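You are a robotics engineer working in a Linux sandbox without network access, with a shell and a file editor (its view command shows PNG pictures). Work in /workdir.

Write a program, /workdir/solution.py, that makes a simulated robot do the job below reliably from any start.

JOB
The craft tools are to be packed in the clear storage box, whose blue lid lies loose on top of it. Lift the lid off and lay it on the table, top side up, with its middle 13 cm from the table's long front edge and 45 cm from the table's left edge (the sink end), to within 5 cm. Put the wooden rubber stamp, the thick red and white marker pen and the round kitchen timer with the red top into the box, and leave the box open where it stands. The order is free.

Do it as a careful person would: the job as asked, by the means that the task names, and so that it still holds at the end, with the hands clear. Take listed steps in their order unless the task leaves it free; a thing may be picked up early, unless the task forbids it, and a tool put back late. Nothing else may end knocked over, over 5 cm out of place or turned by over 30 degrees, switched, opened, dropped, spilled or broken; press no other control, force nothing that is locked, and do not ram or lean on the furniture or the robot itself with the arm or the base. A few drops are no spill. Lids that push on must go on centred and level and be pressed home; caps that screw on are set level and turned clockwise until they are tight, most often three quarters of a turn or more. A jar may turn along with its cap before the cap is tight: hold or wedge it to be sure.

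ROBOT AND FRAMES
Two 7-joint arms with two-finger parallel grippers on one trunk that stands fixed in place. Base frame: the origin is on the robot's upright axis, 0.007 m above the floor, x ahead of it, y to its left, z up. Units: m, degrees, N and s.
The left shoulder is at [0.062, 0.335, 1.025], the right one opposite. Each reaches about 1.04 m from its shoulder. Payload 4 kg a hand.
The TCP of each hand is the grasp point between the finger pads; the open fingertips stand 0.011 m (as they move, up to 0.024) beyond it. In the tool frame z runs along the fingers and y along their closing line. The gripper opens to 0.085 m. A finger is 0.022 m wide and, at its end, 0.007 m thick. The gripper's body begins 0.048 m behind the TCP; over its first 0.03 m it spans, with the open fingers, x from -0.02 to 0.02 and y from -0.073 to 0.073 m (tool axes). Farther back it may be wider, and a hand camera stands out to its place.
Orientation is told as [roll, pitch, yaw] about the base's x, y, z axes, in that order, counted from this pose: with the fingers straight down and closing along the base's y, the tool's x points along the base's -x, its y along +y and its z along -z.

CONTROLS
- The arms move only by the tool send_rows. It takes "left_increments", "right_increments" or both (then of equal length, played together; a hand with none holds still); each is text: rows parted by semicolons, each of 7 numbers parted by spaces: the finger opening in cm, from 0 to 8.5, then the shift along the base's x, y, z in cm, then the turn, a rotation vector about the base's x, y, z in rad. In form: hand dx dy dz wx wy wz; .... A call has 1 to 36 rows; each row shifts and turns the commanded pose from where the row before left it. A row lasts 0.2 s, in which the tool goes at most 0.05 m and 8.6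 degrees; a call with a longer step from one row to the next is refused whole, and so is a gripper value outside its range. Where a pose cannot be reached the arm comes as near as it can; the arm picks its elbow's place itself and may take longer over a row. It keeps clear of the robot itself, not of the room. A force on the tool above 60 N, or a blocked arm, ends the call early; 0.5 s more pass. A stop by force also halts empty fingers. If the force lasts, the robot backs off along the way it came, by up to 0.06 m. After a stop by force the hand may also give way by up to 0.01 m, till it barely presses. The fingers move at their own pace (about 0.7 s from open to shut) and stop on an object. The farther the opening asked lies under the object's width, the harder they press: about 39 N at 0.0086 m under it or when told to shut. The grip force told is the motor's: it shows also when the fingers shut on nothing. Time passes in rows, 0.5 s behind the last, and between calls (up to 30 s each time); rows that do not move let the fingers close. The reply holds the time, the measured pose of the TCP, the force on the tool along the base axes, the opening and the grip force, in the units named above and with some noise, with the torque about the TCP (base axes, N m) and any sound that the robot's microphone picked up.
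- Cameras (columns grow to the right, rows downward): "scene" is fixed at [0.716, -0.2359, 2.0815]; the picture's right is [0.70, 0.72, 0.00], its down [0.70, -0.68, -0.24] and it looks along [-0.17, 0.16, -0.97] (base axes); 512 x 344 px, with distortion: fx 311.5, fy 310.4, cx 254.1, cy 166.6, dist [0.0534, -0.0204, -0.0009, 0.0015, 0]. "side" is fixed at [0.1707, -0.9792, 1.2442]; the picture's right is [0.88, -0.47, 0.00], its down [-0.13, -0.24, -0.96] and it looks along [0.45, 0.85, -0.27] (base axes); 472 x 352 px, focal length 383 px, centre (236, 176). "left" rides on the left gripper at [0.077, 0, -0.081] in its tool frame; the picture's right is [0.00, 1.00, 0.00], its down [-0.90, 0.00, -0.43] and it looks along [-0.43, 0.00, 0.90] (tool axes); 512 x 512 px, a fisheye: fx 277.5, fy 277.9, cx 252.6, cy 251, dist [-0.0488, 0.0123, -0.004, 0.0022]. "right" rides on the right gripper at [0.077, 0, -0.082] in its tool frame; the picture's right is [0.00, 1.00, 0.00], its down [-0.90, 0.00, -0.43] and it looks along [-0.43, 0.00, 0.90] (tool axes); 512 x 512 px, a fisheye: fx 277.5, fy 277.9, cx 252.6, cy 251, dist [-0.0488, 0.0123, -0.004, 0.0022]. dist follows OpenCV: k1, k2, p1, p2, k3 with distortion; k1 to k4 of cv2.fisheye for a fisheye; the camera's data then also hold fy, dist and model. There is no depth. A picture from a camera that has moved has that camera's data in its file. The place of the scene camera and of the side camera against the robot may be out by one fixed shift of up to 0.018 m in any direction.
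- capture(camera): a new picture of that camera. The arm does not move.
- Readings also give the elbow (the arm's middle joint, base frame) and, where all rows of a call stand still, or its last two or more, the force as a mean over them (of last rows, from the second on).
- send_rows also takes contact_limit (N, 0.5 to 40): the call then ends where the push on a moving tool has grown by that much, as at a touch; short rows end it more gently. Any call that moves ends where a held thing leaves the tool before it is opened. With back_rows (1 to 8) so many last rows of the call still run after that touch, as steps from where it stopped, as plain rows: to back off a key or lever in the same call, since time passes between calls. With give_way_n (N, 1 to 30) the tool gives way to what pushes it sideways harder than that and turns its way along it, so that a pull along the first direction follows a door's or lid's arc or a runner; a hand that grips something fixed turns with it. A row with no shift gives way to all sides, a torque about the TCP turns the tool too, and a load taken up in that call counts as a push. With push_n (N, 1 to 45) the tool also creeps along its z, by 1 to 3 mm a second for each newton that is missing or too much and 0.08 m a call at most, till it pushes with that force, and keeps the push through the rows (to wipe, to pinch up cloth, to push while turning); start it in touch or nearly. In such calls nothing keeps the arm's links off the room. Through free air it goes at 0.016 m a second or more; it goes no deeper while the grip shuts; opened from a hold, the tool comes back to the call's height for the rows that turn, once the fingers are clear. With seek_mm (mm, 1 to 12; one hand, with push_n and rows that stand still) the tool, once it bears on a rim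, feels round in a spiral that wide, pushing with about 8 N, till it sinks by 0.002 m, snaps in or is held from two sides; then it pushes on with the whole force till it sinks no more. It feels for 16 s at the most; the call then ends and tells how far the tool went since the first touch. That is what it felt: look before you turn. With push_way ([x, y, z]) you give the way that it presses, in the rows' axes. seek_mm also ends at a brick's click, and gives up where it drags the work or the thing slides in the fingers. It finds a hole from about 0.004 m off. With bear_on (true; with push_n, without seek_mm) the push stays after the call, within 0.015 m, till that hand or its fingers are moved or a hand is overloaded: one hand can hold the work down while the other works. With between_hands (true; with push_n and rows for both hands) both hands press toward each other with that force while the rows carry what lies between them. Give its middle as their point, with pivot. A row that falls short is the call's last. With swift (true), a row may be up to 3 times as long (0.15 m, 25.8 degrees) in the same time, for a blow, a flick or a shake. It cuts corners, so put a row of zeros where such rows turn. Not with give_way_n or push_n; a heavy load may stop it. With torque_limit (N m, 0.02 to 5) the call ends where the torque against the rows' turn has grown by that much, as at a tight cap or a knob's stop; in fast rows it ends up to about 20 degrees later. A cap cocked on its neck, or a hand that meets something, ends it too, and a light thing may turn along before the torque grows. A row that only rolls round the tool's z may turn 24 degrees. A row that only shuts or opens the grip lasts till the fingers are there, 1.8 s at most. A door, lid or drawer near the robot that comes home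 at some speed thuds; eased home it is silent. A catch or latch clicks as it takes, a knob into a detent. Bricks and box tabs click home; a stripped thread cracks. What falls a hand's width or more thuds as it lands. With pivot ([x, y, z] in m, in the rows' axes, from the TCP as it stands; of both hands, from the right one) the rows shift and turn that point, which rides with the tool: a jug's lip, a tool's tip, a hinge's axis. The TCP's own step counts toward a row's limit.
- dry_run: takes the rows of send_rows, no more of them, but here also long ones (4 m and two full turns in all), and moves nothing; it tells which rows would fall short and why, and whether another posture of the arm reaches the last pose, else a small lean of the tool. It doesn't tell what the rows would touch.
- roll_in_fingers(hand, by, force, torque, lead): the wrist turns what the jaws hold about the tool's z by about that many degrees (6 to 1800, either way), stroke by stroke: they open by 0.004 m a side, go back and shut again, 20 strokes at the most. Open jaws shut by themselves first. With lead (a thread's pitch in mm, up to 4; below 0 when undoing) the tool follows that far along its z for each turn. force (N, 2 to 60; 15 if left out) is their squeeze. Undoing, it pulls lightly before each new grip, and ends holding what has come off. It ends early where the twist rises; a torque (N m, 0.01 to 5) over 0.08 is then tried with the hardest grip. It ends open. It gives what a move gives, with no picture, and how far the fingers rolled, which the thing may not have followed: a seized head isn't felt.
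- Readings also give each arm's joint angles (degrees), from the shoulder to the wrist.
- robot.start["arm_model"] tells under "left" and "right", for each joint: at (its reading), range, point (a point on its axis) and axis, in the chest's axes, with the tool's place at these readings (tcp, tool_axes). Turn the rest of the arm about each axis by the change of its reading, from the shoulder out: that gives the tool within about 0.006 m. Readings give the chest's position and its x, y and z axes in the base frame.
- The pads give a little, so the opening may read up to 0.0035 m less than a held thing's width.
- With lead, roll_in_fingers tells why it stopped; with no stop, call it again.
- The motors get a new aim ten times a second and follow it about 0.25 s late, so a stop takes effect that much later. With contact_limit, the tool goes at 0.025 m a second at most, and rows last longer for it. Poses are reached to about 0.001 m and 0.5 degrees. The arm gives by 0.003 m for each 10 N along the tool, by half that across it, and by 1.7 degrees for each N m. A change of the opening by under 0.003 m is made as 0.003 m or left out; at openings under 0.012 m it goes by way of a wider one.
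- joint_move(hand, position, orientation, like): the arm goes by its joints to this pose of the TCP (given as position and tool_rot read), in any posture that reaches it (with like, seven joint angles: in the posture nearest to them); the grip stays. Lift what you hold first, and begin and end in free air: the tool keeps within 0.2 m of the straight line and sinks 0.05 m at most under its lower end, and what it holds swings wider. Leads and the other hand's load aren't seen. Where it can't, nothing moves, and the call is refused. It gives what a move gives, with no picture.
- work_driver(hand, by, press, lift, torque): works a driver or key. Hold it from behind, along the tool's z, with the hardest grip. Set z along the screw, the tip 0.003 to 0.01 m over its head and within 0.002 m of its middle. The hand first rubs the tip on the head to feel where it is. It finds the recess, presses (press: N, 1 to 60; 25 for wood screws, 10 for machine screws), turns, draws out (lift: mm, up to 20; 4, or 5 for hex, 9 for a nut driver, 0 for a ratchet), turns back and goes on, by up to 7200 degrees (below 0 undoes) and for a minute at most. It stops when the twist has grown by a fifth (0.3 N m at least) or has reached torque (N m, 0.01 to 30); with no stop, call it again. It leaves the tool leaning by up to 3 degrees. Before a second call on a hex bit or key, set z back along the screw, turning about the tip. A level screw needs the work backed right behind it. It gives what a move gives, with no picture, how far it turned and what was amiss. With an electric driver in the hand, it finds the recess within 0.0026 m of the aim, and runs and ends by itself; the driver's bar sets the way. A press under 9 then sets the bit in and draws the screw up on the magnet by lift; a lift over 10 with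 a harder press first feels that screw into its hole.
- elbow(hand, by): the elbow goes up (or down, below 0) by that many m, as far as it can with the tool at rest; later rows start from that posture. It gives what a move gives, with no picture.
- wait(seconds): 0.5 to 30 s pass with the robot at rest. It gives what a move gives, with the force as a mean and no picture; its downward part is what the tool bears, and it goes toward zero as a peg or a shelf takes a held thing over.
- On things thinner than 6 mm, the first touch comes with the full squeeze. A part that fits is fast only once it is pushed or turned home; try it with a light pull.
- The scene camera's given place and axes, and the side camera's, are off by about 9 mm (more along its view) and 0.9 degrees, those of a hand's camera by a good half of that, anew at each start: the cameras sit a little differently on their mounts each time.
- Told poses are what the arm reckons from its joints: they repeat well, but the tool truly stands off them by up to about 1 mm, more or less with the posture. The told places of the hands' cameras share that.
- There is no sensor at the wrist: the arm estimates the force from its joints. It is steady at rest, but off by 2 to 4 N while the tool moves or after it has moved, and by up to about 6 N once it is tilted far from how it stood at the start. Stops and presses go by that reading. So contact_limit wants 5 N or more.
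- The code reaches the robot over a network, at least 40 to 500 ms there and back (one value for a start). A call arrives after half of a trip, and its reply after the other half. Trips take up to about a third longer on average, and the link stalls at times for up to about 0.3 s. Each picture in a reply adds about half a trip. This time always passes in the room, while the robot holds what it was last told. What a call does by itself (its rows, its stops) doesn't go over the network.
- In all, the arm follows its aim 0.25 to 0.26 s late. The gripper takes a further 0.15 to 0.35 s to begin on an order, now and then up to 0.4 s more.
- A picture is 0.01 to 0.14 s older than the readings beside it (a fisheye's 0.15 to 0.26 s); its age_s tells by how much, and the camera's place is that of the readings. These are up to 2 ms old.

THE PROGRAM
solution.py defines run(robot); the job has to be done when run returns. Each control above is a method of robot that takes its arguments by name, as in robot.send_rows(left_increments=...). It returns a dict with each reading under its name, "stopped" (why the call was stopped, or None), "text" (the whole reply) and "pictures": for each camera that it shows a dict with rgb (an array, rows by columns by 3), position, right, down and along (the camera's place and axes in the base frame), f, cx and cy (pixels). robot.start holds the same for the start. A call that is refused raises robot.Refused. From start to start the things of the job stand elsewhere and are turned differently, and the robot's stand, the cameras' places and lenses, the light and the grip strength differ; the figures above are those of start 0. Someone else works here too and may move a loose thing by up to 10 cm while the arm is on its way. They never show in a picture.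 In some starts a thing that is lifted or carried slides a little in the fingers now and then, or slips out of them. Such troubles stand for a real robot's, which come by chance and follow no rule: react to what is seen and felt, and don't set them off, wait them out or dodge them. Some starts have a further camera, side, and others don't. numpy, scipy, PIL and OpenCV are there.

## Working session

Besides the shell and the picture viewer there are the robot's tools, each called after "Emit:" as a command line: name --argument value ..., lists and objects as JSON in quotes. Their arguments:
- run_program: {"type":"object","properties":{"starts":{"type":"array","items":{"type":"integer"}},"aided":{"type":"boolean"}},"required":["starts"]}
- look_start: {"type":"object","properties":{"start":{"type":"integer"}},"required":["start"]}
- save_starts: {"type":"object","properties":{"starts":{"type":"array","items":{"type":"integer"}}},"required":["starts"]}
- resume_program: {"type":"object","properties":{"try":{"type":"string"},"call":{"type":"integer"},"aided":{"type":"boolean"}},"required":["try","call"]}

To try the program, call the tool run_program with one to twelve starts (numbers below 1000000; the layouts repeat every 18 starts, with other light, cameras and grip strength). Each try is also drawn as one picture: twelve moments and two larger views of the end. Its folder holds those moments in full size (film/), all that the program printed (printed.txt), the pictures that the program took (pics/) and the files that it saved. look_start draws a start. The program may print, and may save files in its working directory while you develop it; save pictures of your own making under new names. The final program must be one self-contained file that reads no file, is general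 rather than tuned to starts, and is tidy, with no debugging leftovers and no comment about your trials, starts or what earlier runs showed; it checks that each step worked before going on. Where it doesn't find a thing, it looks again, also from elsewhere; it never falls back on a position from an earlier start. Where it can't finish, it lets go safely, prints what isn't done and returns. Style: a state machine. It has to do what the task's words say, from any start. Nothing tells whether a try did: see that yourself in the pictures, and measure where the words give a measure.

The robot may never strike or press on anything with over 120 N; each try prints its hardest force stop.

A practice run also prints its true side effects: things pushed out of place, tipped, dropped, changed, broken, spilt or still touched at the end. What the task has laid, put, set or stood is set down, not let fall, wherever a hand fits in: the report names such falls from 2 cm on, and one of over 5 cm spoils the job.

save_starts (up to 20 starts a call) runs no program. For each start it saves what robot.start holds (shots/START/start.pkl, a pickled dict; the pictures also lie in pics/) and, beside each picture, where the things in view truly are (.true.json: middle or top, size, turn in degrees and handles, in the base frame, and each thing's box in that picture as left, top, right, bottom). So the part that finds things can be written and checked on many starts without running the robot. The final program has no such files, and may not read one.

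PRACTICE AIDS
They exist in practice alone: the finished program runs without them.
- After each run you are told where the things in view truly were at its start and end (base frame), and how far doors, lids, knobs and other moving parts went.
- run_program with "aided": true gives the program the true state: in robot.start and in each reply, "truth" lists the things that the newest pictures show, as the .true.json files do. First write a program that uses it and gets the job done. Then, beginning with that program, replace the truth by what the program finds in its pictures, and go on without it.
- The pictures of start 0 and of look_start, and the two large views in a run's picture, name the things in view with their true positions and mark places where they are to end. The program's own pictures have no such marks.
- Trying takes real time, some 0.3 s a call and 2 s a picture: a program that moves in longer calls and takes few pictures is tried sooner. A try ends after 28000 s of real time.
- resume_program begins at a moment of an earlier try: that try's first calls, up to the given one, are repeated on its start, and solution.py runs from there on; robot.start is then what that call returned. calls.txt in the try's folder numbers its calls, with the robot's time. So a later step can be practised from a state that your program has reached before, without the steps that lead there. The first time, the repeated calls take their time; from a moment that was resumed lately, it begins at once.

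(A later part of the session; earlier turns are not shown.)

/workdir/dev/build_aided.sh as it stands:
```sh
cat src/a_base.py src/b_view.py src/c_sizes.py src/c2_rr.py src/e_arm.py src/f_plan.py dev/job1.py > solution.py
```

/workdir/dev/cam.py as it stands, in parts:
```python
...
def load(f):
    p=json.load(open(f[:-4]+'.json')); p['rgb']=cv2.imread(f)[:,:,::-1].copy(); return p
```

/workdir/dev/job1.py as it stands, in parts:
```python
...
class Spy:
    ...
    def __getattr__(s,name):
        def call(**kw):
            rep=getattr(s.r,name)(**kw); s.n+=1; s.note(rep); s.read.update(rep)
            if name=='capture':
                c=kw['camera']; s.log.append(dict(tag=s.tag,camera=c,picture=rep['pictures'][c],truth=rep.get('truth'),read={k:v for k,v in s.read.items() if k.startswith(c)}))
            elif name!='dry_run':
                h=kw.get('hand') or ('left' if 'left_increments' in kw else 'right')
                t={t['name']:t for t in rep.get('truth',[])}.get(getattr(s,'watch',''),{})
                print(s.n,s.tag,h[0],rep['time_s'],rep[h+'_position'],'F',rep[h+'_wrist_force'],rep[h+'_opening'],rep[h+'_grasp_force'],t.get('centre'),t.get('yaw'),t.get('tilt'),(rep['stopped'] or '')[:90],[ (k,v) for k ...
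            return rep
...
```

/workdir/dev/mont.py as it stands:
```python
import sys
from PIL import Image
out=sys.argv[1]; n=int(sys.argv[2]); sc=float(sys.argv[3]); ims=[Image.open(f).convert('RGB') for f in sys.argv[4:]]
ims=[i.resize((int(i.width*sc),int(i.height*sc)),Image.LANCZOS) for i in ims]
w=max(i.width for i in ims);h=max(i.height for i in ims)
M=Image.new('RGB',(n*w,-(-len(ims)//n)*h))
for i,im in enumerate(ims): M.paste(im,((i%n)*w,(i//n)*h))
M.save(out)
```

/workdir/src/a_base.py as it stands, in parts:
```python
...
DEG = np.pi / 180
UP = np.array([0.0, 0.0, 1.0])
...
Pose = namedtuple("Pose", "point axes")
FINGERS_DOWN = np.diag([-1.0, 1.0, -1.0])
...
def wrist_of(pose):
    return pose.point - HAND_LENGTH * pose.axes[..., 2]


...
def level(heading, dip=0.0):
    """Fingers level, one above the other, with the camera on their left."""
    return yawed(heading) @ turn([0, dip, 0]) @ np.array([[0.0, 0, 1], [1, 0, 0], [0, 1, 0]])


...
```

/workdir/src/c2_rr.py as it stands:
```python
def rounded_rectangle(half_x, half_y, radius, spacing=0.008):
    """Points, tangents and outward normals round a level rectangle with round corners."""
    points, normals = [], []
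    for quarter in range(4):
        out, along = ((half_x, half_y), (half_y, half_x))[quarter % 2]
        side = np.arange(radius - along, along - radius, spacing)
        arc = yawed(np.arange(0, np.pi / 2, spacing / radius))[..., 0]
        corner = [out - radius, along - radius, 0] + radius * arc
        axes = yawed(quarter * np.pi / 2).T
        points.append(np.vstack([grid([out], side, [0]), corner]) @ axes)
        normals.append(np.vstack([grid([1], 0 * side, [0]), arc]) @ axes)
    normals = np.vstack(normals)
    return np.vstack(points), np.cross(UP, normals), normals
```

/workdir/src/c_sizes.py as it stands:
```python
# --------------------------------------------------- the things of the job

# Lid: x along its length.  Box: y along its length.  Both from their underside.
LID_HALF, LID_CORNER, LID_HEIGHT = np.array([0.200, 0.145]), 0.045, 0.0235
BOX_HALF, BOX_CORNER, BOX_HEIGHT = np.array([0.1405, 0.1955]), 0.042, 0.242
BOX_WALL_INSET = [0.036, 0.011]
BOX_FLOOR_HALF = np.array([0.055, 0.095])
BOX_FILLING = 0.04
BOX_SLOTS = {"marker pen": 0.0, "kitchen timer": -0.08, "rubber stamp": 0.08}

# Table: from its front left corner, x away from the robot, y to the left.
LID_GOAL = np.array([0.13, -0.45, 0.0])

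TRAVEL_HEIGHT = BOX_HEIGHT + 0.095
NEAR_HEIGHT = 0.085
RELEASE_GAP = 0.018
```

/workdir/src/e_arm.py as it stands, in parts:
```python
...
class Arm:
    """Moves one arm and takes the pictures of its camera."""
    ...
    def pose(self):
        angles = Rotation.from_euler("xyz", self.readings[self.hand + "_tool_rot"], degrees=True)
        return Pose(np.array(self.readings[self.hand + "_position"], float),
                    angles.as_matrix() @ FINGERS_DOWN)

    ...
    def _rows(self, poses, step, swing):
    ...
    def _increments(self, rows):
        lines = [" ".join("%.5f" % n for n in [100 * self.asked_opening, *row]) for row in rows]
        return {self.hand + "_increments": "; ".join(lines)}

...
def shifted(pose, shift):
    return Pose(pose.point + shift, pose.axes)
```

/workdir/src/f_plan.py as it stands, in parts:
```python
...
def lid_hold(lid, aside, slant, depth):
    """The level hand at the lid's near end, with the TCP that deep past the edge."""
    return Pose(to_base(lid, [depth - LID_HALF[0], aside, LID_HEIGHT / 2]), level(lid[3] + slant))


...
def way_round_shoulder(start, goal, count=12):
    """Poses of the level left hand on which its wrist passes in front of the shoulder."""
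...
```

Emit:
run_program --starts '[123,24,25,26,27,28,29,30,31,35]' --aided true

```text
start 123: the program ran to its end; ended at 54 s after 21 calls; force stops 0; side effects: none; picture: runs/015_start123/film.png
truly, at the start (base frame, m): box lid middle [0.441, 0.1, 1.042], turned 4.0 degrees; kitchen timer middle [0.61, -0.399, 0.806], turned -110.0 degrees; storage box middle [0.461, 0.101, 0.909], turned -86.0 degrees; rubber stamp middle [0.605, -0.165, 0.827], turned 78.0 degrees; marker pen middle [0.413, -0.371, 0.797], turned -91.0 degrees; plywood blank middle [0.454, 0.093, 0.822], turned -83.0 degrees; plywood blank middle [0.457, 0.101, 0.81], turned -86.0 degrees; plywood blank middle [0.461, 0.109, 0.798], turned -89.0 degrees
truly, at the end (base frame, m): box lid middle [0.441, 0.1, 1.042], turned 4.0 degrees; wooden table leaf top [0.464, 0.154, 0.788], turned -85.0 degrees; kitchen timer middle [0.61, -0.399, 0.806], turned -110.0 degrees; storage box middle [0.461, 0.101, 0.909], turned -86.0 degrees; rubber stamp middle [0.605, -0.165, 0.827], turned 78.0 degrees; marker pen middle [0.413, -0.371, 0.797], turned -91.0 degrees; dial middle [0.61, -0.399, 0.836], turned to 0.0 degrees (shut 0.0, open 355.0); plywood blank middle [0.454, 0.093, 0.822], turned -83.0 degrees; plywood blank middle [0.457, 0.101, 0.81], turned -86.0 degrees; plywood blank middle [0.461, 0.109, 0.798], turned -89.0 degrees; stir stick middle [0.731, -0.461, 0.789], turned 12.0 degrees; board sponge middle [0.755, -0.569, 0.805]
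truly, parts that move: dial turns from 0 (shut) to 355 (open) degrees: 0 at the start, 0 to 0 on the way, 0 at the end

start 24: the program ran to its end; ended at 258 s after 124 calls; force stops 0; side effects: none; picture: runs/015_start24/film.png
truly, at the start (base frame, m): box lid middle [0.618, -0.053, 1.031], turned 174.0 degrees; kitchen timer middle [0.664, -0.611, 0.795], turned -91.0 degrees; storage box middle [0.598, -0.051, 0.898], turned 84.0 degrees; rubber stamp middle [0.544, -0.33, 0.816], turned 155.0 degrees; marker pen middle [0.537, -0.541, 0.787], turned -172.0 degrees
truly, at the end (base frame, m): box lid middle [0.641, 0.407, 0.789], turned 164.0 degrees; wooden table leaf top [0.647, 0.018, 0.778], turned -94.0 degrees; kitchen timer middle [0.631, -0.135, 0.835], turned 104.0 degrees; storage box middle [0.598, -0.051, 0.898], turned 84.0 degrees; rubber stamp middle [0.567, 0.033, 0.856], turned -125.0 degrees; marker pen middle [0.597, -0.051, 0.826], turned -112.0 degrees; dial middle [0.631, -0.135, 0.865], turned to 0.0 degrees (shut 0.0, open 355.0); plywood blank middle [0.607, -0.043, 0.811], turned 87.0 degrees; plywood blank middle [0.602, -0.051, 0.799], turned 84.0 degrees; plywood blank middle [0.597, -0.059, 0.787], turned 81.0 degrees
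truly, parts that move: dial turns from 0 (shut) to 355 (open) degrees: 0 at the start, 0 to 0.2 on the way, 0 at the end

start 25: the program ran to its end; ended at 196 s after 91 calls; force stops 0; side effects: none; picture: runs/015_start25/film.png
truly, at the start (base frame, m): box lid middle [0.627, 0.022, 1.042], turned 1.0 degrees; kitchen timer middle [0.728, -0.337, 0.805], turned 90.0 degrees; storage box middle [0.647, 0.023, 0.909], turned -89.0 degrees; rubber stamp middle [0.552, -0.519, 0.827], turned 89.0 degrees; marker pen middle [0.64, -0.44, 0.797], turned 6.0 degrees
truly, at the end (base frame, m): box lid middle [0.581, 0.472, 0.8], turned -13.0 degrees; wooden table leaf top [0.626, 0.092, 0.788], turned -89.0 degrees; kitchen timer middle [0.687, -0.053, 0.845], turned -69.0 degrees; storage box middle [0.647, 0.023, 0.909], turned -89.0 degrees; rubber stamp middle [0.605, 0.104, 0.867], turned 48.0 degrees; marker pen middle [0.647, 0.024, 0.837], turned 67.0 degrees; dial middle [0.687, -0.053, 0.876], turned to 0.0 degrees (shut 0.0, open 355.0); plywood blank middle [0.64, 0.015, 0.822], turned -86.0 degrees; plywood blank middle [0.643, 0.023, 0.81], turned -89.0 degrees; plywood blank middle [0.647, 0.031, 0.798], turned -92.0 degrees
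truly, parts that move: dial turns from 0 (shut) to 355 (open) degrees: 0 at the start, 0 to 0 on the way, 0 at the end

start 26: the program ran to its end; ended at 219 s after 96 calls; force stops 0; side effects: none; picture: runs/015_start26/film.png
truly, at the start (base frame, m): box lid middle [0.576, -0.054, 1.034], turned 167.0 degrees; kitchen timer middle [0.56, -0.437, 0.797], turned 158.0 degrees; storage box middle [0.556, -0.05, 0.901], turned 77.0 degrees; rubber stamp middle [0.458, -0.577, 0.819], turned 135.0 degrees; marker pen middle [0.45, -0.354, 0.789], turned -99.0 degrees; plywood blank middle [0.566, -0.044, 0.814], turned 80.0 degrees; plywood blank middle [0.56, -0.051, 0.802], turned 77.0 degrees; plywood blank middle [0.555, -0.057, 0.79], turned 74.0 degrees
truly, at the end (base frame, m): box lid middle [0.561, 0.406, 0.792], turned 160.0 degrees; wooden table leaf top [0.575, 0.024, 0.78], turned -94.0 degrees; kitchen timer middle [0.578, -0.138, 0.837], turned -61.0 degrees; storage box middle [0.556, -0.05, 0.901], turned 77.0 degrees; rubber stamp middle [0.535, 0.037, 0.859], turned 95.0 degrees; marker pen middle [0.557, -0.051, 0.829], turned 61.0 degrees; dial middle [0.578, -0.138, 0.868], turned to 0.0 degrees (shut 0.0, open 355.0); plywood blank middle [0.566, -0.043, 0.814], turned 80.0 degrees; plywood blank middle [0.56, -0.05, 0.802], turned 77.0 degrees; plywood blank middle [0.555, -0.057, 0.79], turned 74.0 degrees
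truly, parts that move: dial turns from 0 (shut) to 355 (open) degrees: 0 at the start, 0 to 0 on the way, 0 at the end

start 27: the program ran to its end; ended at 226 s after 91 calls; force stops 0; side effects: none; picture: runs/015_start27/film.png
truly, at the start (base frame, m): box lid middle [0.605, 0.057, 1.035], turned 5.0 degrees; wooden table leaf top [0.598, 0.126, 0.781], turned -85.0 degrees; kitchen timer middle [0.663, -0.211, 0.799], turned 107.0 degrees; storage box middle [0.625, 0.059, 0.902], turned -85.0 degrees; rubber stamp middle [0.764, -0.267, 0.82], turned 145.0 degrees; marker pen middle [0.758, -0.578, 0.79], turned 92.0 degrees
truly, at the end (base frame, m): box lid middle [0.526, 0.5, 0.793], turned -9.0 degrees; wooden table leaf top [0.598, 0.126, 0.781], turned -85.0 degrees; kitchen timer middle [0.674, -0.017, 0.839], turned -73.0 degrees; storage box middle [0.625, 0.059, 0.902], turned -85.0 degrees; rubber stamp middle [0.579, 0.136, 0.86], turned 105.0 degrees; marker pen middle [0.624, 0.059, 0.83], turned -108.0 degrees; dial middle [0.674, -0.017, 0.869], turned to 0.1 degrees (shut 0.0, open 355.0); plywood blank middle [0.618, 0.05, 0.815], turned -82.0 degrees; plywood blank middle [0.621, 0.058, 0.803], turned -85.0 degrees; plywood blank middle [0.624, 0.067, 0.791], turned -88.0 degrees
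truly, parts that move: dial turns from 0 (shut) to 355 (open) degrees: 0 at the start, 0 to 0.1 on the way, 0.1 at the end

start 28: the program ran to its end; ended at 233 s after 104 calls; force stops 0; side effects: none; picture: runs/015_start28/film.png
truly, at the start (base frame, m): box lid middle [0.578, 0.078, 1.037], turned 11.0 degrees; kitchen timer middle [0.692, -0.19, 0.801], turned 9.0 degrees; storage box middle [0.598, 0.081, 0.904], turned -79.0 degrees; rubber stamp middle [0.719, -0.423, 0.822], turned 179.0 degrees; marker pen middle [0.724, -0.337, 0.792], turned 156.0 degrees
truly, at the end (base frame, m): box lid middle [0.546, 0.481, 0.795], turned -11.0 degrees; wooden table leaf top [0.601, 0.082, 0.783], turned -87.0 degrees; kitchen timer middle [0.634, 0.005, 0.84], turned -177.0 degrees; storage box middle [0.598, 0.081, 0.904], turned -79.0 degrees; rubber stamp middle [0.543, 0.15, 0.862], turned -141.0 degrees; marker pen middle [0.597, 0.082, 0.832], turned -124.0 degrees; dial middle [0.634, 0.005, 0.871], turned to 0.7 degrees (shut 0.0, open 355.0); plywood blank middle [0.592, 0.072, 0.817], turned -76.0 degrees; plywood blank middle [0.594, 0.081, 0.805], turned -79.0 degrees; plywood blank middle [0.596, 0.089, 0.793], turned -82.0 degrees
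truly, parts that move: dial turns from 0 (shut) to 355 (open) degrees: 0 at the start, 0 to 0.7 on the way, 0.7 at the end

start 29: the program ran to its end; ended at 231 s after 96 calls; force stops 0; side effects: none; picture: runs/015_start29/film.png
truly, at the start (base frame, m): box lid middle [0.6, 0.156, 1.034], turned -172.0 degrees; wooden table leaf top [0.579, 0.145, 0.78], turned -87.0 degrees; kitchen timer middle [0.676, -0.104, 0.798], turned 62.0 degrees; storage box middle [0.58, 0.154, 0.901], turned 98.0 degrees; rubber stamp middle [0.516, -0.104, 0.819], turned 147.0 degrees; marker pen middle [0.506, -0.49, 0.789], turned -71.0 degrees
truly, at the end (base frame, m): box lid middle [0.518, 0.547, 0.792], turned 174.0 degrees; wooden table leaf top [0.579, 0.145, 0.78], turned -87.0 degrees; kitchen timer middle [0.612, 0.078, 0.837], turned -118.0 degrees; storage box middle [0.58, 0.154, 0.901], turned 98.0 degrees; rubber stamp middle [0.549, 0.231, 0.859], turned 128.0 degrees; marker pen middle [0.581, 0.154, 0.829], turned 49.0 degrees; dial middle [0.612, 0.078, 0.868], turned to 0.0 degrees (shut 0.0, open 355.0); plywood blank middle [0.587, 0.163, 0.814], turned 101.0 degrees; plywood blank middle [0.584, 0.154, 0.802], turned 98.0 degrees; plywood blank middle [0.581, 0.146, 0.79], turned 95.0 degrees
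truly, parts that move: dial turns from 0 (shut) to 355 (open) degrees: 0 at the start, 0 to 0 on the way, 0 at the end

start 30: the program ran to its end; ended at 259 s after 139 calls; force stops 0; side effects: none; picture: runs/015_start30/film.png
truly, at the start (base frame, m): box lid middle [0.606, 0.105, 1.023], turned 175.0 degrees; kitchen timer middle [0.667, -0.453, 0.787], turned 94.0 degrees; storage box middle [0.586, 0.107, 0.89], turned 85.0 degrees; rubber stamp middle [0.72, -0.21, 0.808], turned 11.0 degrees; marker pen middle [0.742, -0.374, 0.778], turned -91.0 degrees
truly, at the end (base frame, m): box lid middle [0.529, 0.529, 0.781], turned 165.0 degrees; wooden table leaf top [0.586, 0.15, 0.769], turned -86.0 degrees; kitchen timer middle [0.624, 0.035, 0.84], turned 139.0 degrees; storage box middle [0.586, 0.107, 0.89], turned 85.0 degrees; rubber stamp middle [0.554, 0.19, 0.848], turned 32.0 degrees; marker pen middle [0.587, 0.105, 0.818], turned 69.0 degrees; dial middle [0.604, 0.012, 0.84], turned to 0.9 degrees (shut 0.0, open 355.0); plywood blank middle [0.595, 0.114, 0.803], turned 88.0 degrees; plywood blank middle [0.59, 0.107, 0.791], turned 85.0 degrees; plywood blank middle [0.585, 0.099, 0.779], turned 82.0 degrees
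truly, parts that move: dial turns from 0 (shut) to 355 (open) degrees: 0 at the start, 0 to 1 on the way, 0.9 at the end

start 31: the program ran to its end; ended at 210 s after 91 calls; force stops 0; side effects: none; picture: runs/015_start31/film.png
truly, at the start (base frame, m): box lid middle [0.565, -0.078, 1.025], turned -6.0 degrees; kitchen timer middle [0.61, -0.394, 0.789], turned -92.0 degrees; storage box middle [0.585, -0.08, 0.893], turned -96.0 degrees; rubber stamp middle [0.634, -0.501, 0.811], turned 96.0 degrees; marker pen middle [0.53, -0.376, 0.781], turned -114.0 degrees; plywood blank middle [0.576, -0.088, 0.806], turned -93.0 degrees; plywood blank middle [0.581, -0.08, 0.794], turned -96.0 degrees
truly, at the end (base frame, m): box lid middle [0.575, 0.38, 0.784], turned -22.0 degrees; kitchen timer middle [0.552, -0.015, 0.829], turned -52.0 degrees; storage box middle [0.585, -0.08, 0.893], turned -96.0 degrees; rubber stamp middle [0.537, -0.155, 0.851], turned 116.0 degrees; marker pen middle [0.603, -0.082, 0.821], turned -114.0 degrees; dial middle [0.552, -0.015, 0.86], turned to 0.1 degrees (shut 0.0, open 355.0); plywood blank middle [0.577, -0.087, 0.806], turned -93.0 degrees; plywood blank middle [0.581, -0.08, 0.794], turned -96.0 degrees; plywood blank middle [0.586, -0.073, 0.782], turned -99.0 degrees
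truly, parts that move: dial turns from 0 (shut) to 355 (open) degrees: 0 at the start, 0 to 0.1 on the way, 0.1 at the end

start 35: the program ran to its end; ended at 214 s after 96 calls; force stops 0; side effects: none; picture: runs/015_start35/film.png
truly, at the start (base frame, m): box lid middle [0.584, -0.024, 1.034], turned -176.0 degrees; kitchen timer middle [0.579, -0.493, 0.798], turned 106.0 degrees; storage box middle [0.564, -0.025, 0.901], turned 94.0 degrees; rubber stamp middle [0.572, -0.405, 0.819], turned 45.0 degrees; marker pen middle [0.691, -0.56, 0.79], turned 40.0 degrees
truly, at the end (base frame, m): box lid middle [0.544, 0.452, 0.792], turned 164.0 degrees; wooden table leaf top [0.59, 0.065, 0.78], turned -89.0 degrees; kitchen timer middle [0.609, -0.102, 0.838], turned -54.0 degrees; storage box middle [0.564, -0.025, 0.901], turned 94.0 degrees; rubber stamp middle [0.519, 0.051, 0.859], turned 66.0 degrees; marker pen middle [0.565, -0.024, 0.829], turned 80.0 degrees; dial middle [0.609, -0.102, 0.868], turned to 0.0 degrees (shut 0.0, open 355.0); plywood blank middle [0.571, -0.016, 0.814], turned 97.0 degrees; plywood blank middle [0.568, -0.025, 0.802], turned 94.0 degrees; plywood blank middle [0.564, -0.033, 0.79], turned 91.0 degrees
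truly, parts that move: dial turns from 0 (shut) to 355 (open) degrees: 0 at the start, 0 to 0 on the way, 0 at the end
```

```bash
cd /workdir && grep -E '^(room|FAIL|hold|[0-9]+ pre)' runs/015_start123/printed.txt | cut -c1-150; for s in 24 25 26 27 28 29 30 31 35; do echo == $s; grep -E '^(MOVED|SETBACK|FAIL)' runs/015_start$s/printed.txt | cut -c1-230; done; for s in 24 28 30; do echo == $s; grep -B4 -A5 -E '^(SETBACK)' runs/015_start$s/printed.txt | cut -c1-250; done
```

```text
hold -0.07 22.0
13 pre l 48.3 [0.45, 0.0599, 1.2097] F [0.9, -3.0, -0.9] 0.0853 0.0 [0.441, 0.1, 1.042] 4.0 0  
room 0 [ 0.00442046 -0.08389755  1.04175   ] False
room 0.005 [ 0.0193785  -0.06729212  1.04175   ] False
room 0.01 [ 0.026847   -0.05354722  1.04175   ] False
room 0.02 [ 0.05187036 -0.03035676  1.04175   ] False
room 0.03 [-0.06517562 -0.1219778   1.04175   ] False
room 0.04 [-0.06517562 -0.1219778   1.04175   ] False
room 0.05 [-0.06517562 -0.1219778   1.04175   ] False
21 pre l 54.1 [0.2993, 0.0305, 1.1646] F [1.0, -2.8, -1.0] 0.0853 0.0 [0.441, 0.1, 1.042] 4.0 0  
FAIL the left hand did not arrive: out of reach
== 24
SETBACK the right hand did not arrive: stopped in row 6 (right hand): the held thing left the tool; the commanded pose is now the measured one
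SETBACK the right hand did not arrive: stopped in row 6 (right hand): the held thing left the tool; the commanded pose is now the measured one
== 25
== 26
== 27
== 28
SETBACK the right hand did not arrive: stopped in row 5 (right hand): the held thing left the tool; the commanded pose is now the measured one
== 29
== 30
SETBACK the right hand did not arrive: stopped in row 6 (right hand): the held thing left the tool; the commanded pose is now the measured one
SETBACK the right hand did not arrive: stopped in row 13 (right hand): the held thing left the tool; the commanded pose is now the measured one
SETBACK the right hand did not arrive: stopped in row 6 (right hand): the held thing left the tool; the commanded pose is now the measured one
== 31
== 35
== 24
64 down kitchen timer r 145.2 [0.6639, -0.6112, 0.8056] F [-0.8, -0.7, 1.1] 0.0853 0.0 [0.664, -0.611, 0.795] -91.0 0  
65 down kitchen timer r 147.3 [0.6639, -0.6111, 0.8059] F [-0.7, -0.9, 0.9] 0.062 38.5 [0.664, -0.611, 0.795] -91.0 0  
put 0.017403721636580938 0.9132274673515112 [ 0.04012122 -0.07992716  0.0689    ]
66 lift kitchen timer r 149.6 [0.6636, -0.6111, 0.8896] F [-1.7, 1.0, -0.2] 0.0316 2.0 [0.656, -0.644, 0.795] -74.0 0 stopped in row 6 (right hand): the held thing left the tool; the commanded pose is now the 
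SETBACK the right hand did not arrive: stopped in row 6 (right hand): the held thing left the tool; the commanded pose is now the measured one
68 lost kitchen timer r 152.1 [0.6637, -0.6109, 1.1146] F [-0.6, -0.4, 0.8] 0.0 31.7 [0.656, -0.644, 0.795] -74.0 0  
69 lost kitchen timer r 154.3 [0.6637, -0.6109, 1.1141] F [-0.7, -0.4, 0.8] 0.0853 0.1 [0.656, -0.644, 0.795] -74.0 0  
{'name': 'kitchen timer', 'centre': [0.656, -0.644, 0.795], 'size': [0.062, 0.062, 0.034], 'yaw': -74.0, 'tilt': 0, 'foot_top_z': [0.777, 0.812]}
take kitchen timer [ 0.  0. -1.] 0.2557788992145696 0.0038706023887911147 {'name': 'kitchen timer', 'centre': [0.656, -0.644, 0.795], 'size': [0.062, 0.062, 0.034], 'yaw': -74.0, 'tilt': 0, 'foot_top_z': [0.777, 0.812]}
72 high kitchen timer r 157.8 [0.6559, -0.6436, 1.1138] F [0.3, 0.5, -0.9] 0.0853 0.1 [0.656, -0.644, 0.795] -74.0 0  
--
78 down kitchen timer r 169.1 [0.6553, -0.6446, 0.8044] F [-0.3, 0.5, 0.7] 0.0617 38.6 [0.656, -0.645, 0.795] -74.0 0  
put 0.017403721636580938 0.9296461418648219 [ 0.04063345 -0.07933012  0.0674    ]
79 lift kitchen timer r 171.1 [0.6561, -0.6441, 0.8895] F [0.1, 0.5, -2.8] 0.0617 38.3 [0.656, -0.644, 0.88] -73.0 0  
81 lift kitchen timer r 173.2 [0.6562, -0.6443, 0.9838] F [-0.8, 1.4, 0.8] 0.0295 1.4 [0.674, -0.668, 0.795] -76.0 0 stopped in row 6 (right hand): the held thing left the tool; the commanded pose is now the [('heard', 'thud')]
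SETBACK the right hand did not arrive: stopped in row 6 (right hand): the held thing left the tool; the commanded pose is now the measured one
83 lost kitchen timer r 175.2 [0.6564, -0.6449, 1.1137] F [-1.3, 1.1, 0.5] 0.0 31.2 [0.674, -0.668, 0.795] -76.0 0  
84 lost kitchen timer r 177.1 [0.6563, -0.6448, 1.1138] F [-1.3, 0.9, -0.7] 0.0853 0.1 [0.674, -0.668, 0.795] -76.0 0  
{'name': 'kitchen timer', 'centre': [0.674, -0.668, 0.795], 'size': [0.062, 0.062, 0.034], 'yaw': -76.0, 'tilt': 0, 'foot_top_z': [0.777, 0.812]}
take kitchen timer [ 0.  0. -1.] 0.2846695852988024 0.002038051782450193 {'name': 'kitchen timer', 'centre': [0.674, -0.668, 0.795], 'size': [0.062, 0.062, 0.034], 'yaw': -76.0, 'tilt': 0, 'foot_top_z': [0.777, 0.812]}
87 high kitchen timer r 180.6 [0.6738, -0.6678, 1.1139] F [-1.8, 0.2, 0.8] 0.0853 0.1 [0.674, -0.668, 0.795] -76.0 0  
== 28
59 down kitchen timer r 142.6 [0.6929, -0.1914, 0.8135] F [0.8, -0.2, 1.5] 0.0851 0.1 [0.692, -0.19, 0.801] 9.0 0  
60 down kitchen timer r 144.8 [0.693, -0.1915, 0.8136] F [0.7, -0.5, 1.6] 0.062 28.7 [0.692, -0.19, 0.801] 9.0 0  
put 0.026662910980297258 0.4190438231467036 [ 0.01930459 -0.07833675  0.0706    ]
61 lift kitchen timer r 146.7 [0.693, -0.1922, 0.8869] F [-1.1, -0.5, 1.8] 0.0231 1.6 [0.693, -0.19, 0.801] 6.0 0 stopped in row 5 (right hand): the held thing left the tool; the commanded pose is now the 
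SETBACK the right hand did not arrive: stopped in row 5 (right hand): the held thing left the tool; the commanded pose is now the measured one
63 lost kitchen timer r 149.2 [0.6931, -0.1928, 1.1209] F [-1.4, -1.5, -0.5] 0.0 22.8 [0.693, -0.19, 0.801] 6.0 0  
64 lost kitchen timer r 151.3 [0.6927, -0.1925, 1.1198] F [-0.1, -0.7, 0.0] 0.0847 0.0 [0.693, -0.19, 0.801] 6.0 0  
{'name': 'kitchen timer', 'centre': [0.693, -0.19, 0.801], 'size': [0.062, 0.062, 0.034], 'yaw': 6.0, 'tilt': 0, 'foot_top_z': [0.783, 0.818]}
take kitchen timer [-0.17  0.3  -0.94] 0.07935154454548721 0.29561775025002757 {'name': 'kitchen timer', 'centre': [0.693, -0.19, 0.801], 'size': [0.062, 0.062, 0.034], 'yaw': 6.0, 'tilt': 0, 'foot_top_z': [0.783, 0.818]}
67 high kitchen timer r 154.8 [0.7025, -0.2323, 1.12] F [-1.2, -0.6, -0.3] 0.0847 0.0 [0.693, -0.19, 0.801] 6.0 0  
== 30
65 down kitchen timer r 139.7 [0.6673, -0.4531, 0.797] F [1.6, -1.2, 1.4] 0.0619 44.2 [0.667, -0.453, 0.787] 94.0 0  
put 0.013874793446380068 1.168954887548778 [ 0.03981161 -0.07974601  0.068     ]
66 lift kitchen timer r 141.5 [0.6677, -0.4529, 0.8817] F [0.3, -0.8, -1.6] 0.0619 44.4 [0.667, -0.453, 0.871] 94.0 0  
68 lift kitchen timer r 143.3 [0.6665, -0.4533, 0.9862] F [-0.1, 0.1, -1.5] 0.0312 1.5 [0.693, -0.456, 0.787] 77.0 0 stopped in row 6 (right hand): the held thing left the tool; the commanded pose is now the [('heard', 'thud')]
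SETBACK the right hand did not arrive: stopped in row 6 (right hand): the held thing left the tool; the commanded pose is now the measured one
70 lost kitchen timer r 144.9 [0.6663, -0.4533, 1.1067] F [-0.2, -0.1, -0.1] 0.0 36.1 [0.693, -0.456, 0.787] 77.0 0  
71 lost kitchen timer r 146.8 [0.6664, -0.4533, 1.1064] F [-0.1, -0.1, -0.2] 0.0851 0.0 [0.693, -0.456, 0.787] 77.0 0  
{'name': 'kitchen timer', 'centre': [0.693, -0.456, 0.787], 'size': [0.062, 0.062, 0.034], 'yaw': 77.0, 'tilt': 0, 'foot_top_z': [0.769, 0.804]}
take kitchen timer [ 0.  0. -1.] 0.1564794241230722 0.0021957458832259085 {'name': 'kitchen timer', 'centre': [0.693, -0.456, 0.787], 'size': [0.062, 0.062, 0.034], 'yaw': 77.0, 'tilt': 0, 'foot_top_z': [0.769, 0.804]}
74 high kitchen timer r 149.8 [0.6931, -0.4562, 1.1052] F [-1.3, -1.2, 0.1] 0.0851 0.0 [0.693, -0.456, 0.787] 77.0 0  
--
80 down kitchen timer r 160.4 [0.6927, -0.4563, 0.7967] F [1.9, -0.9, 0.0] 0.0619 44.9 [0.693, -0.456, 0.787] 77.0 0  
put 0.013874793446380068 1.1695442431042389 [ 0.04041782 -0.07992633  0.0677    ]
81 lift kitchen timer r 162.2 [0.6931, -0.4552, 0.8821] F [1.5, -0.9, -2.2] 0.0619 44.5 [0.694, -0.455, 0.872] 77.0 1  
83 lift kitchen timer r 165.8 [0.6931, -0.4562, 1.1064] F [0.7, -1.6, -0.1] 0.0108 0.1 [0.716, -0.554, 0.8] 73.0 90 stopped in row 13 (right hand): the held thing left the tool; the commanded pose is now th [('heard', 'thud')]
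SETBACK the right hand did not arrive: stopped in row 13 (right hand): the held thing left the tool; the commanded pose is now the measured one
85 lost kitchen timer r 166.9 [0.6931, -0.4561, 1.1058] F [0.4, -0.2, -0.2] 0.0 33.2 [0.716, -0.554, 0.8] 73.0 90  
86 lost kitchen timer r 168.7 [0.693, -0.4562, 1.106] F [0.5, -0.2, -0.1] 0.0851 0.0 [0.716, -0.554, 0.8] 73.0 90  
{'name': 'kitchen timer', 'centre': [0.716, -0.554, 0.8], 'size': [0.062, 0.062, 0.034], 'yaw': 73.0, 'tilt': 90, 'foot_top_z': [0.765, 0.836]}
take kitchen timer [ 0.  0. -1.] 0.25647529057456087 0.0020016155849249487 {'name': 'kitchen timer', 'centre': [0.716, -0.554, 0.8], 'size': [0.062, 0.062, 0.034], 'yaw': 73.0, 'tilt': 90, 'foot_top_z': [0.765, 0.836]}
89 high kitchen timer r 171.4 [0.7156, -0.5543, 1.1067] F [-0.6, 0.1, 0.8] 0.0851 0.0 [0.716, -0.554, 0.8] 73.0 90  
--
94 down kitchen timer r 179.7 [0.7165, -0.5536, 0.7939] F [0.9, -2.2, -0.4] 0.0851 0.0 [0.716, -0.554, 0.8] 73.0 90  
95 down kitchen timer r 181.7 [0.7163, -0.5539, 0.7937] F [1.0, -2.0, -0.6] 0.0616 44.9 [0.716, -0.554, 0.8] 72.0 90  
put 0.013874793446380068 1.1870232055429877 [ 0.03968434 -0.08001895  0.0687    ]
96 lift kitchen timer r 183.6 [0.7152, -0.5534, 0.8785] F [0.4, 0.8, 0.0] 0.0 31.2 [0.779, -0.554, 0.802] 38.0 50 stopped in row 6 (right hand): the held thing left the tool; the commanded pose is now the 
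SETBACK the right hand did not arrive: stopped in row 6 (right hand): the held thing left the tool; the commanded pose is now the measured one
98 lost kitchen timer r 185.7 [0.7158, -0.553, 1.1069] F [-0.5, 0.6, -0.1] 0.0 32.0 [0.775, -0.551, 0.802] 27.0 52  
99 lost kitchen timer r 187.6 [0.715, -0.5528, 1.106] F [-0.1, 0.4, 0.2] 0.0851 0.0 [0.775, -0.551, 0.802] 27.0 52  
{'name': 'kitchen timer', 'centre': [0.775, -0.551, 0.802], 'size': [0.062, 0.062, 0.034], 'yaw': 27.0, 'tilt': 52, 'foot_top_z': [0.759, 0.845]}
take kitchen timer [ 0.16 -0.06 -0.98] 0.2581833791604335 0.051010982752254914 {'name': 'kitchen timer', 'centre': [0.775, -0.551, 0.802], 'size': [0.062, 0.062, 0.034], 'yaw': 27.0, 'tilt': 52, 'foot_top_z': [0.759, 0.845]}
102 high kitchen timer r 190.4 [0.774, -0.5511, 1.1055] F [-0.4, 0.2, 0.4] 0.0851 0.0 [0.775, -0.551, 0.802] 27.0 52  
```

```bash
cd /workdir && cat > dev/slip.py <<'EOF'
import glob,pickle,sys
exec(open('src/a_base.py').read())
np.set_printoptions(precision=0,suppress=True,linewidth=220)
for f in sorted(glob.glob('runs/01[125]_*/log.pkl')):
    log=pickle.load(open(f,'rb'))['log']; out=[]
    for e in log:
        w=e['tag'].split(' ',1)
        if w[0] in('lift','carry'):
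            n=w[1] if len(w)>1 else 'box lid'; h=e['camera']; t={t['name']:t for t in e['truth']}.get(n)
            if not t: continue
            ax=Rotation.from_euler('xyz',e['read'][h+'_tool_rot'],degrees=True).as_matrix()@FINGERS_DOWN
            out.append('%s%s%s t%d'%(w[0][0],n[0].upper(),(np.array(t['centre'])-e['read'][h+'_position'])@ax*1000,t['tilt']))
    print(f[5:-8],' '.join(out).replace('.','').replace('  ',' '))
EOF
python dev/slip.py
```

```text
011_start0 lB[ -1 -2 156] t0 cB[ -1 -3 155] t0 lK[ 1 -1 11] t0 cK[ 1 -0 10] t13 lR[-5 -0 25] t0 cR[-5 -0 24] t14 lM[ 0 2 17] t1 cM[ 1 2 18] t18
011_start14 lB[ 0 -49 156] t15 cB[ -1 -49 156] t15 lK[-1 -0 11] t0 cK[-2 0 10] t19 lR[ 9 -1 24] t0 cR[ 9 0 24] t16 lM[ 0 1 20] t0 cM[ 0 1 20] t20
011_start15 
011_start16 lB[ 1 -1 157] t0 cB[ 1 -2 157] t0 lK[ 1 1 13] t1 cK[ 1 -0 13] t18 lR[-8 -1 25] t0 cR[-8 -1 24] t13 lM[ 0 1 20] t1 cM[-0 0 20] t14
012_start1 lB[ -0 -2 156] t0 cB[ -0 -3 156] t1 lM[ 0 1 15] t0 cM[ 1 1 16] t0 lK[ 1 1 12] t0 cK[ 1 -0 13] t0 lR[ 4 0 24] t0 cR[ 6 0 24] t0
012_start15 
012_start2 lB[ -0 -48 153] t15 cB[ -1 -48 152] t14 lM[ 0 -0 16] t0 cM[ 0 -1 15] t13 lK[ 0 1 10] t1 cK[ 0 -0 10] t10 lR[ 0 1 23] t0 cR[ 1 1 24] t17
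012_start3 lB[ 2 -3 156] t0 cB[ 1 -3 157] t0 lM[-0 -1 15] t1 cM[-1 -1 15] t18 lK[ 2 -0 12] t1 cK[ 1 -0 11] t13 lR[ 3 0 25] t0 cR[ 4 0 25] t20
012_start4 lB[ -1 -1 157] t0 cB[ -1 -10 158] t3 lM[-1 2 18] t2 cM[-1 2 18] t15 lK[ 0 0 10] t0 cK[-0 0 10] t12 lR[ 8 1 25] t2 cR[ 8 2 23] t7
012_start5 lB[ -0 -3 156] t0 cB[ -0 -2 156] t0 lM[ 1 2 16] t3 cM[ 1 1 16] t13 lK[ 1 -0 12] t2 cK[ 1 0 12] t8 lR[ 0 0 23] t0 cR[-0 0 23] t17
015_start123 
015_start24 lB[ -0 -0 157] t0 cB[ -1 -33 159] t10 lM[-0 -0 17] t0 cM[-0 -1 17] t7 lK[-0 -0 10] t0 lK[ 0 -1 9] t2 cK[-1 0 10] t6 lR[-1 -0 26] t0 cR[-1 0 25] t10
015_start25 lB[ 0 -0 155] t0 cB[ 0 -0 157] t0 lM[ 0 -0 16] t0 cM[ 2 -1 16] t21 lK[ 0 -1 11] t2 cK[ 5 1 11] t16 lR[ 9 -2 24] t0 cR[ 6 1 25] t18
015_start26 lB[ -1 -2 156] t0 cB[ 0 -3 156] t0 lM[-1 2 16] t1 cM[-1 1 16] t1 lK[ 0 0 10] t0 cK[-0 -0 10] t0 lR[ 4 -0 24] t0 cR[ 5 0 24] t3
015_start27 lB[ 0 -3 156] t1 cB[ -0 -3 157] t1 lM[ 0 -1 21] t1 cM[-1 -1 22] t16 lK[-1 0 10] t0 cK[-1 1 11] t20 lR[-4 0 25] t0 cR[-4 0 24] t18
015_start28 lB[ 0 -49 154] t15 cB[ 0 -49 153] t15 lM[ 1 -1 18] t3 cM[ 2 -1 17] t10 lK[ 3 0 12] t0 cK[ 1 -0 16] t16 lR[ 0 0 26] t1 cR[ 1 1 25] t20
015_start29 lB[ 3 -2 158] t0 cB[ 3 -3 158] t0 lM[-0 0 18] t0 cM[ 0 1 18] t14 lK[ 0 -0 12] t0 cK[ 2 1 12] t19 lR[ 8 -1 25] t1 cR[ 7 0 25] t13
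015_start30 lB[ 1 -10 163] t3 cB[ 1 -31 161] t9 lM[-0 1 16] t0 cM[-2 1 18] t19 lK[-1 0 11] t0 lK[ 1 -0 10] t1 lK[ 7 12 -9] t90 cK[ 7 13 -7] t110 lR[-4 1 25] t1 cR[-5 0 25] t14
015_start31 lB[ -1 -3 157] t1 cB[ -0 -3 157] t0 lM[-1 -1 23] t1 cM[-1 -1 22] t0 lK[-0 -0 10] t0 cK[ 0 -1 9] t2 lR[-0 -1 26] t1 cR[-1 -1 25] t0
015_start35 lB[ -1 -2 156] t0 cB[ -0 -2 156] t0 lM[-0 1 18] t0 cM[-1 1 18] t5 lK[ 0 -0 10] t0 cK[-0 0 10] t5 lR[ 0 -0 24] t0 cR[ 0 -0 24] t5
```

```bash
cd /workdir && P=runs/015_start30/pics; python dev/mont.py /tmp/m.png 4 0.8 $P/063_right.png $P/067_right.png $P/082_right.png $P/084_right.png $P/090_right.png $P/092_right.png $P/103_right.png $P/105_right.png || ls $P | grep png | tr '\n' ' '
```

```text
000_left.png 000_right.png 000_scene.png 000_side.png 003_right.png 005_right.png 008_left.png 010_left.png 013_left.png 015_left.png 020_left.png 022_left.png 028_left.png 034_left.png 038_left.png 046_left.png 049_right.png 051_right.png 054_right.png 056_right.png 062_right.png 066_right.png 072_right.png 076_right.png 079_right.png 085_right.png 087_right.png 090_right.png 091_scene.png 093_right.png 095_right.png 101_right.png 103_right.png 107_right.png 108_scene.png 110_right.png 112_right.png 118_right.png 121_right.png 122_scene.png 124_right.png 126_right.png 132_right.png 136_right.png 141_right.png 145_right.png 147_right.png 153_right.png 156_right.png 162_right.png 165_right.png Traceback (most recent call last):
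  File "/workdir/dev/mont.py", line 3, in <module>
    out=sys.argv[1]; n=int(sys.argv[2]); sc=float(sys.argv[3]); ims=[Image.open(f).convert('RGB') for f in sys.argv[4:]]
                                                                     ~~~~~~~~~~^^^
    fp = builtins.open(filename, "rb")
FileNotFoundError: [Errno 2] No such file or directory: 'runs/015_start30/pics/063_right.png'
```

```bash
cd /workdir && P=runs/015_start30/pics; python dev/mont.py /tmp/m.png 4 0.8 $P/095_right.png $P/101_right.png $P/110_right.png $P/112_right.png $P/124_right.png $P/126_right.png $P/132_right.png $P/165_right.png
```

```text
(no output)
```

View /tmp/m.png

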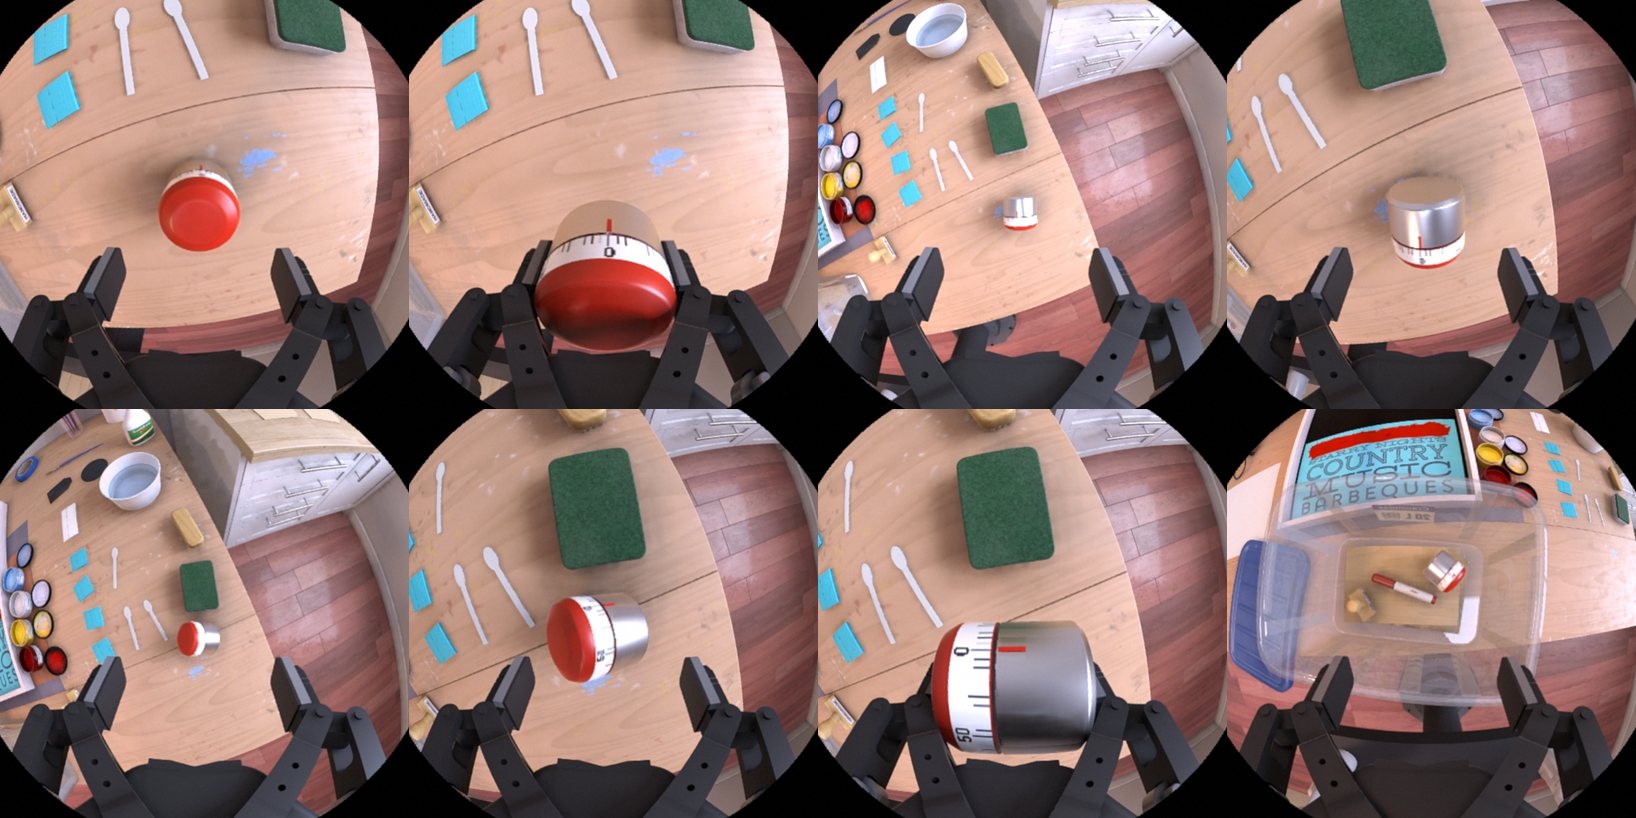

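```bash
cd /workdir && cat > dev/moved.py <<'EOF'
import glob,pickle,sys,numpy as np
for f in sorted(glob.glob('runs/01[125]_*/log.pkl')):
    d=pickle.load(open(f,'rb')); last={t['name']:t for t in d['start']['truth']}; out=[]
    for e in d['log']:
        for t in e['truth']:
            n=t['name']
            if n in('kitchen timer','rubber stamp','marker pen','box lid','storage box'):
                if n in last and np.linalg.norm(np.array(t['centre'])-last[n]['centre'])>0.004 and n not in e['tag'] and not (n=='box lid' and e['tag'] in('draw','lift','carry','laid')):
                    out.append((e['tag'],n,last[n]['centre'],t['centre']))
                last[n]=t
    print(f,out)
EOF
python dev/moved.py
```

```text
runs/011_start0/log.pkl []
runs/011_start14/log.pkl [('done marker pen', 'kitchen timer', [0.661, 0.099, 0.843], [0.661, 0.092, 0.843])]
runs/011_start15/log.pkl []
runs/011_start16/log.pkl []
runs/012_start1/log.pkl []
runs/012_start15/log.pkl []
runs/012_start2/log.pkl []
runs/012_start3/log.pkl []
runs/012_start4/log.pkl []
runs/012_start5/log.pkl []
runs/015_start123/log.pkl []
runs/015_start24/log.pkl []
runs/015_start25/log.pkl []
runs/015_start26/log.pkl []
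runs/015_start27/log.pkl []
runs/015_start28/log.pkl []
runs/015_start29/log.pkl []
runs/015_start30/log.pkl []
runs/015_start31/log.pkl []
runs/015_start35/log.pkl []
```

```bash
cd /workdir && grep joint_move runs/015_start123/calls.txt; cat > dev/e5.py <<'EOF'
def run(robot):
    rd=dict(robot.start); L=Arm(robot,'left',rd)
    lid=np.array([0.441,0.1,1.030,4*DEG])
    import re
    why={}
    for up,dip in ((0.09,0),(0.075,15)):
      print('up',up,'dip',dip)
      for slant in (20,28,34,38,42,46,50,54,60):
        line=''
        for aside in (-0.08,-0.04,0,0.03,0.06,0.09,0.12,0.15):
            pre=lid_hold(lid,aside,slant*DEG,-0.026); pre=Pose(pre.point,level(lid[3]+slant*DEG,dip*DEG))
            way=way_round_shoulder(L.pose,shifted(pre,up*UP),4)+[pre]
            t=robot.dry_run(**L._increments(L._rows(way,np.inf,np.inf)))['text']
            if 'fall short' not in t: line+='      .'
            else:
                line+=' %6s'%(re.search(r'row ([\d, ]+)',t).group(1).replace(', ','').strip()+('b' if 'body' in t else 'o'))
        print(slant,line,wrist_of(pre).round(3))
    print(' '*2500)
EOF
cat src/a_base.py src/b_view.py src/c_sizes.py src/c2_rr.py src/e_arm.py src/f_plan.py dev/e5.py > solution.py
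```

```text
1 11.6 s joint_move
5 24.9 s joint_move
13 48.3 s joint_move
```

Emit:
resume_program --try "015_start123" --call 13 --aided true

```text
start 123: the program ran to its end; ended at 100 s after 144 calls; force stops 0; side effects: none; picture: runs/016_start123/film.png
truly, at the start (base frame, m): box lid middle [0.441, 0.1, 1.042], turned 4.0 degrees; kitchen timer middle [0.61, -0.399, 0.806], turned -110.0 degrees; storage box middle [0.461, 0.101, 0.909], turned -86.0 degrees; rubber stamp middle [0.605, -0.165, 0.827], turned 78.0 degrees; marker pen middle [0.413, -0.371, 0.797], turned -91.0 degrees; plywood blank middle [0.454, 0.093, 0.822], turned -83.0 degrees; plywood blank middle [0.457, 0.101, 0.81], turned -86.0 degrees; plywood blank middle [0.461, 0.109, 0.798], turned -89.0 degrees
truly, at the end (base frame, m): box lid middle [0.441, 0.1, 1.042], turned 4.0 degrees; kitchen timer middle [0.61, -0.399, 0.806], turned -110.0 degrees; storage box middle [0.461, 0.101, 0.909], turned -86.0 degrees; rubber stamp middle [0.605, -0.165, 0.827], turned 78.0 degrees; marker pen middle [0.413, -0.371, 0.797], turned -91.0 degrees; dial middle [0.61, -0.399, 0.836], turned to 0.0 degrees (shut 0.0, open 355.0); plywood blank middle [0.454, 0.093, 0.822], turned -83.0 degrees; plywood blank middle [0.457, 0.101, 0.81], turned -86.0 degrees; plywood blank middle [0.461, 0.109, 0.798], turned -89.0 degrees; stir stick middle [0.731, -0.461, 0.789], turned 12.0 degrees; board sponge middle [0.755, -0.569, 0.805]
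truly, parts that move: dial turns from 0 (shut) to 355 (open) degrees: 0 at the start, 0 to 0 on the way, 0 at the end
```

```bash
cd /workdir && cat $(ls -d runs/*_start123 | tail -1)/printed.txt | cut -c1-120
```

```text
up 0.09 dip 0
20     45b   345b   345b   345b   345b   345b     5b     5b [-0.078  0.108  1.042]
28     45b    45b   345b   345b   345b   345b   345b    45b [-0.058  0.07   1.042]
34     45b    45b    45b   345b   345b   345b    45b    45b [-0.039  0.043  1.042]
38     45b    45b    45b    45b    45b    45b    45b    45b [-0.025  0.026  1.042]
42     45b    45b    45b    45b    45b    45b    45b    45b [-0.01   0.011  1.042]
46     45b    45b    45b    45b    45b    45b    45b    45b [ 0.006 -0.004  1.042]
50     45b    45b    45b    45b    45b    45b      .    45b [ 0.023 -0.017  1.042]
54     45b    45b    45b    45b    45b     4b      .    45b [ 0.041 -0.029  1.042]
60     45b    45b    45b    45b    45b    45b      .      . [ 0.069 -0.045  1.042]
up 0.075 dip 15
20     45b   345b   345b   345b   345b   345b      .     5b [-0.068  0.112  1.122]
28     45b    45b   345b   345b   345b   345b    45b     5b [-0.049  0.075  1.122]
34     45b    45b     4b    45b   345b    45b    45b    45b [-0.031  0.05   1.122]
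38     45b     4b     4b      .    45b    45b    45b    45b [-0.017  0.034  1.122]
42     45b     4b     4b      .      .    45b    45b    45b [-0.003  0.018  1.122]
46     45b    45b     4b      .      .      .    45b    45b [0.013 0.004 1.122]
50     45b    45b     4b      .      .      .      .      . [ 0.029 -0.008  1.122]
54     45b    45b     4b      .      .      .      .      . [ 0.046 -0.02   1.122]
60     45b    45b    45b      .      .      .      .      . [ 0.074 -0.035  1.122]
                                                                                                                        
```

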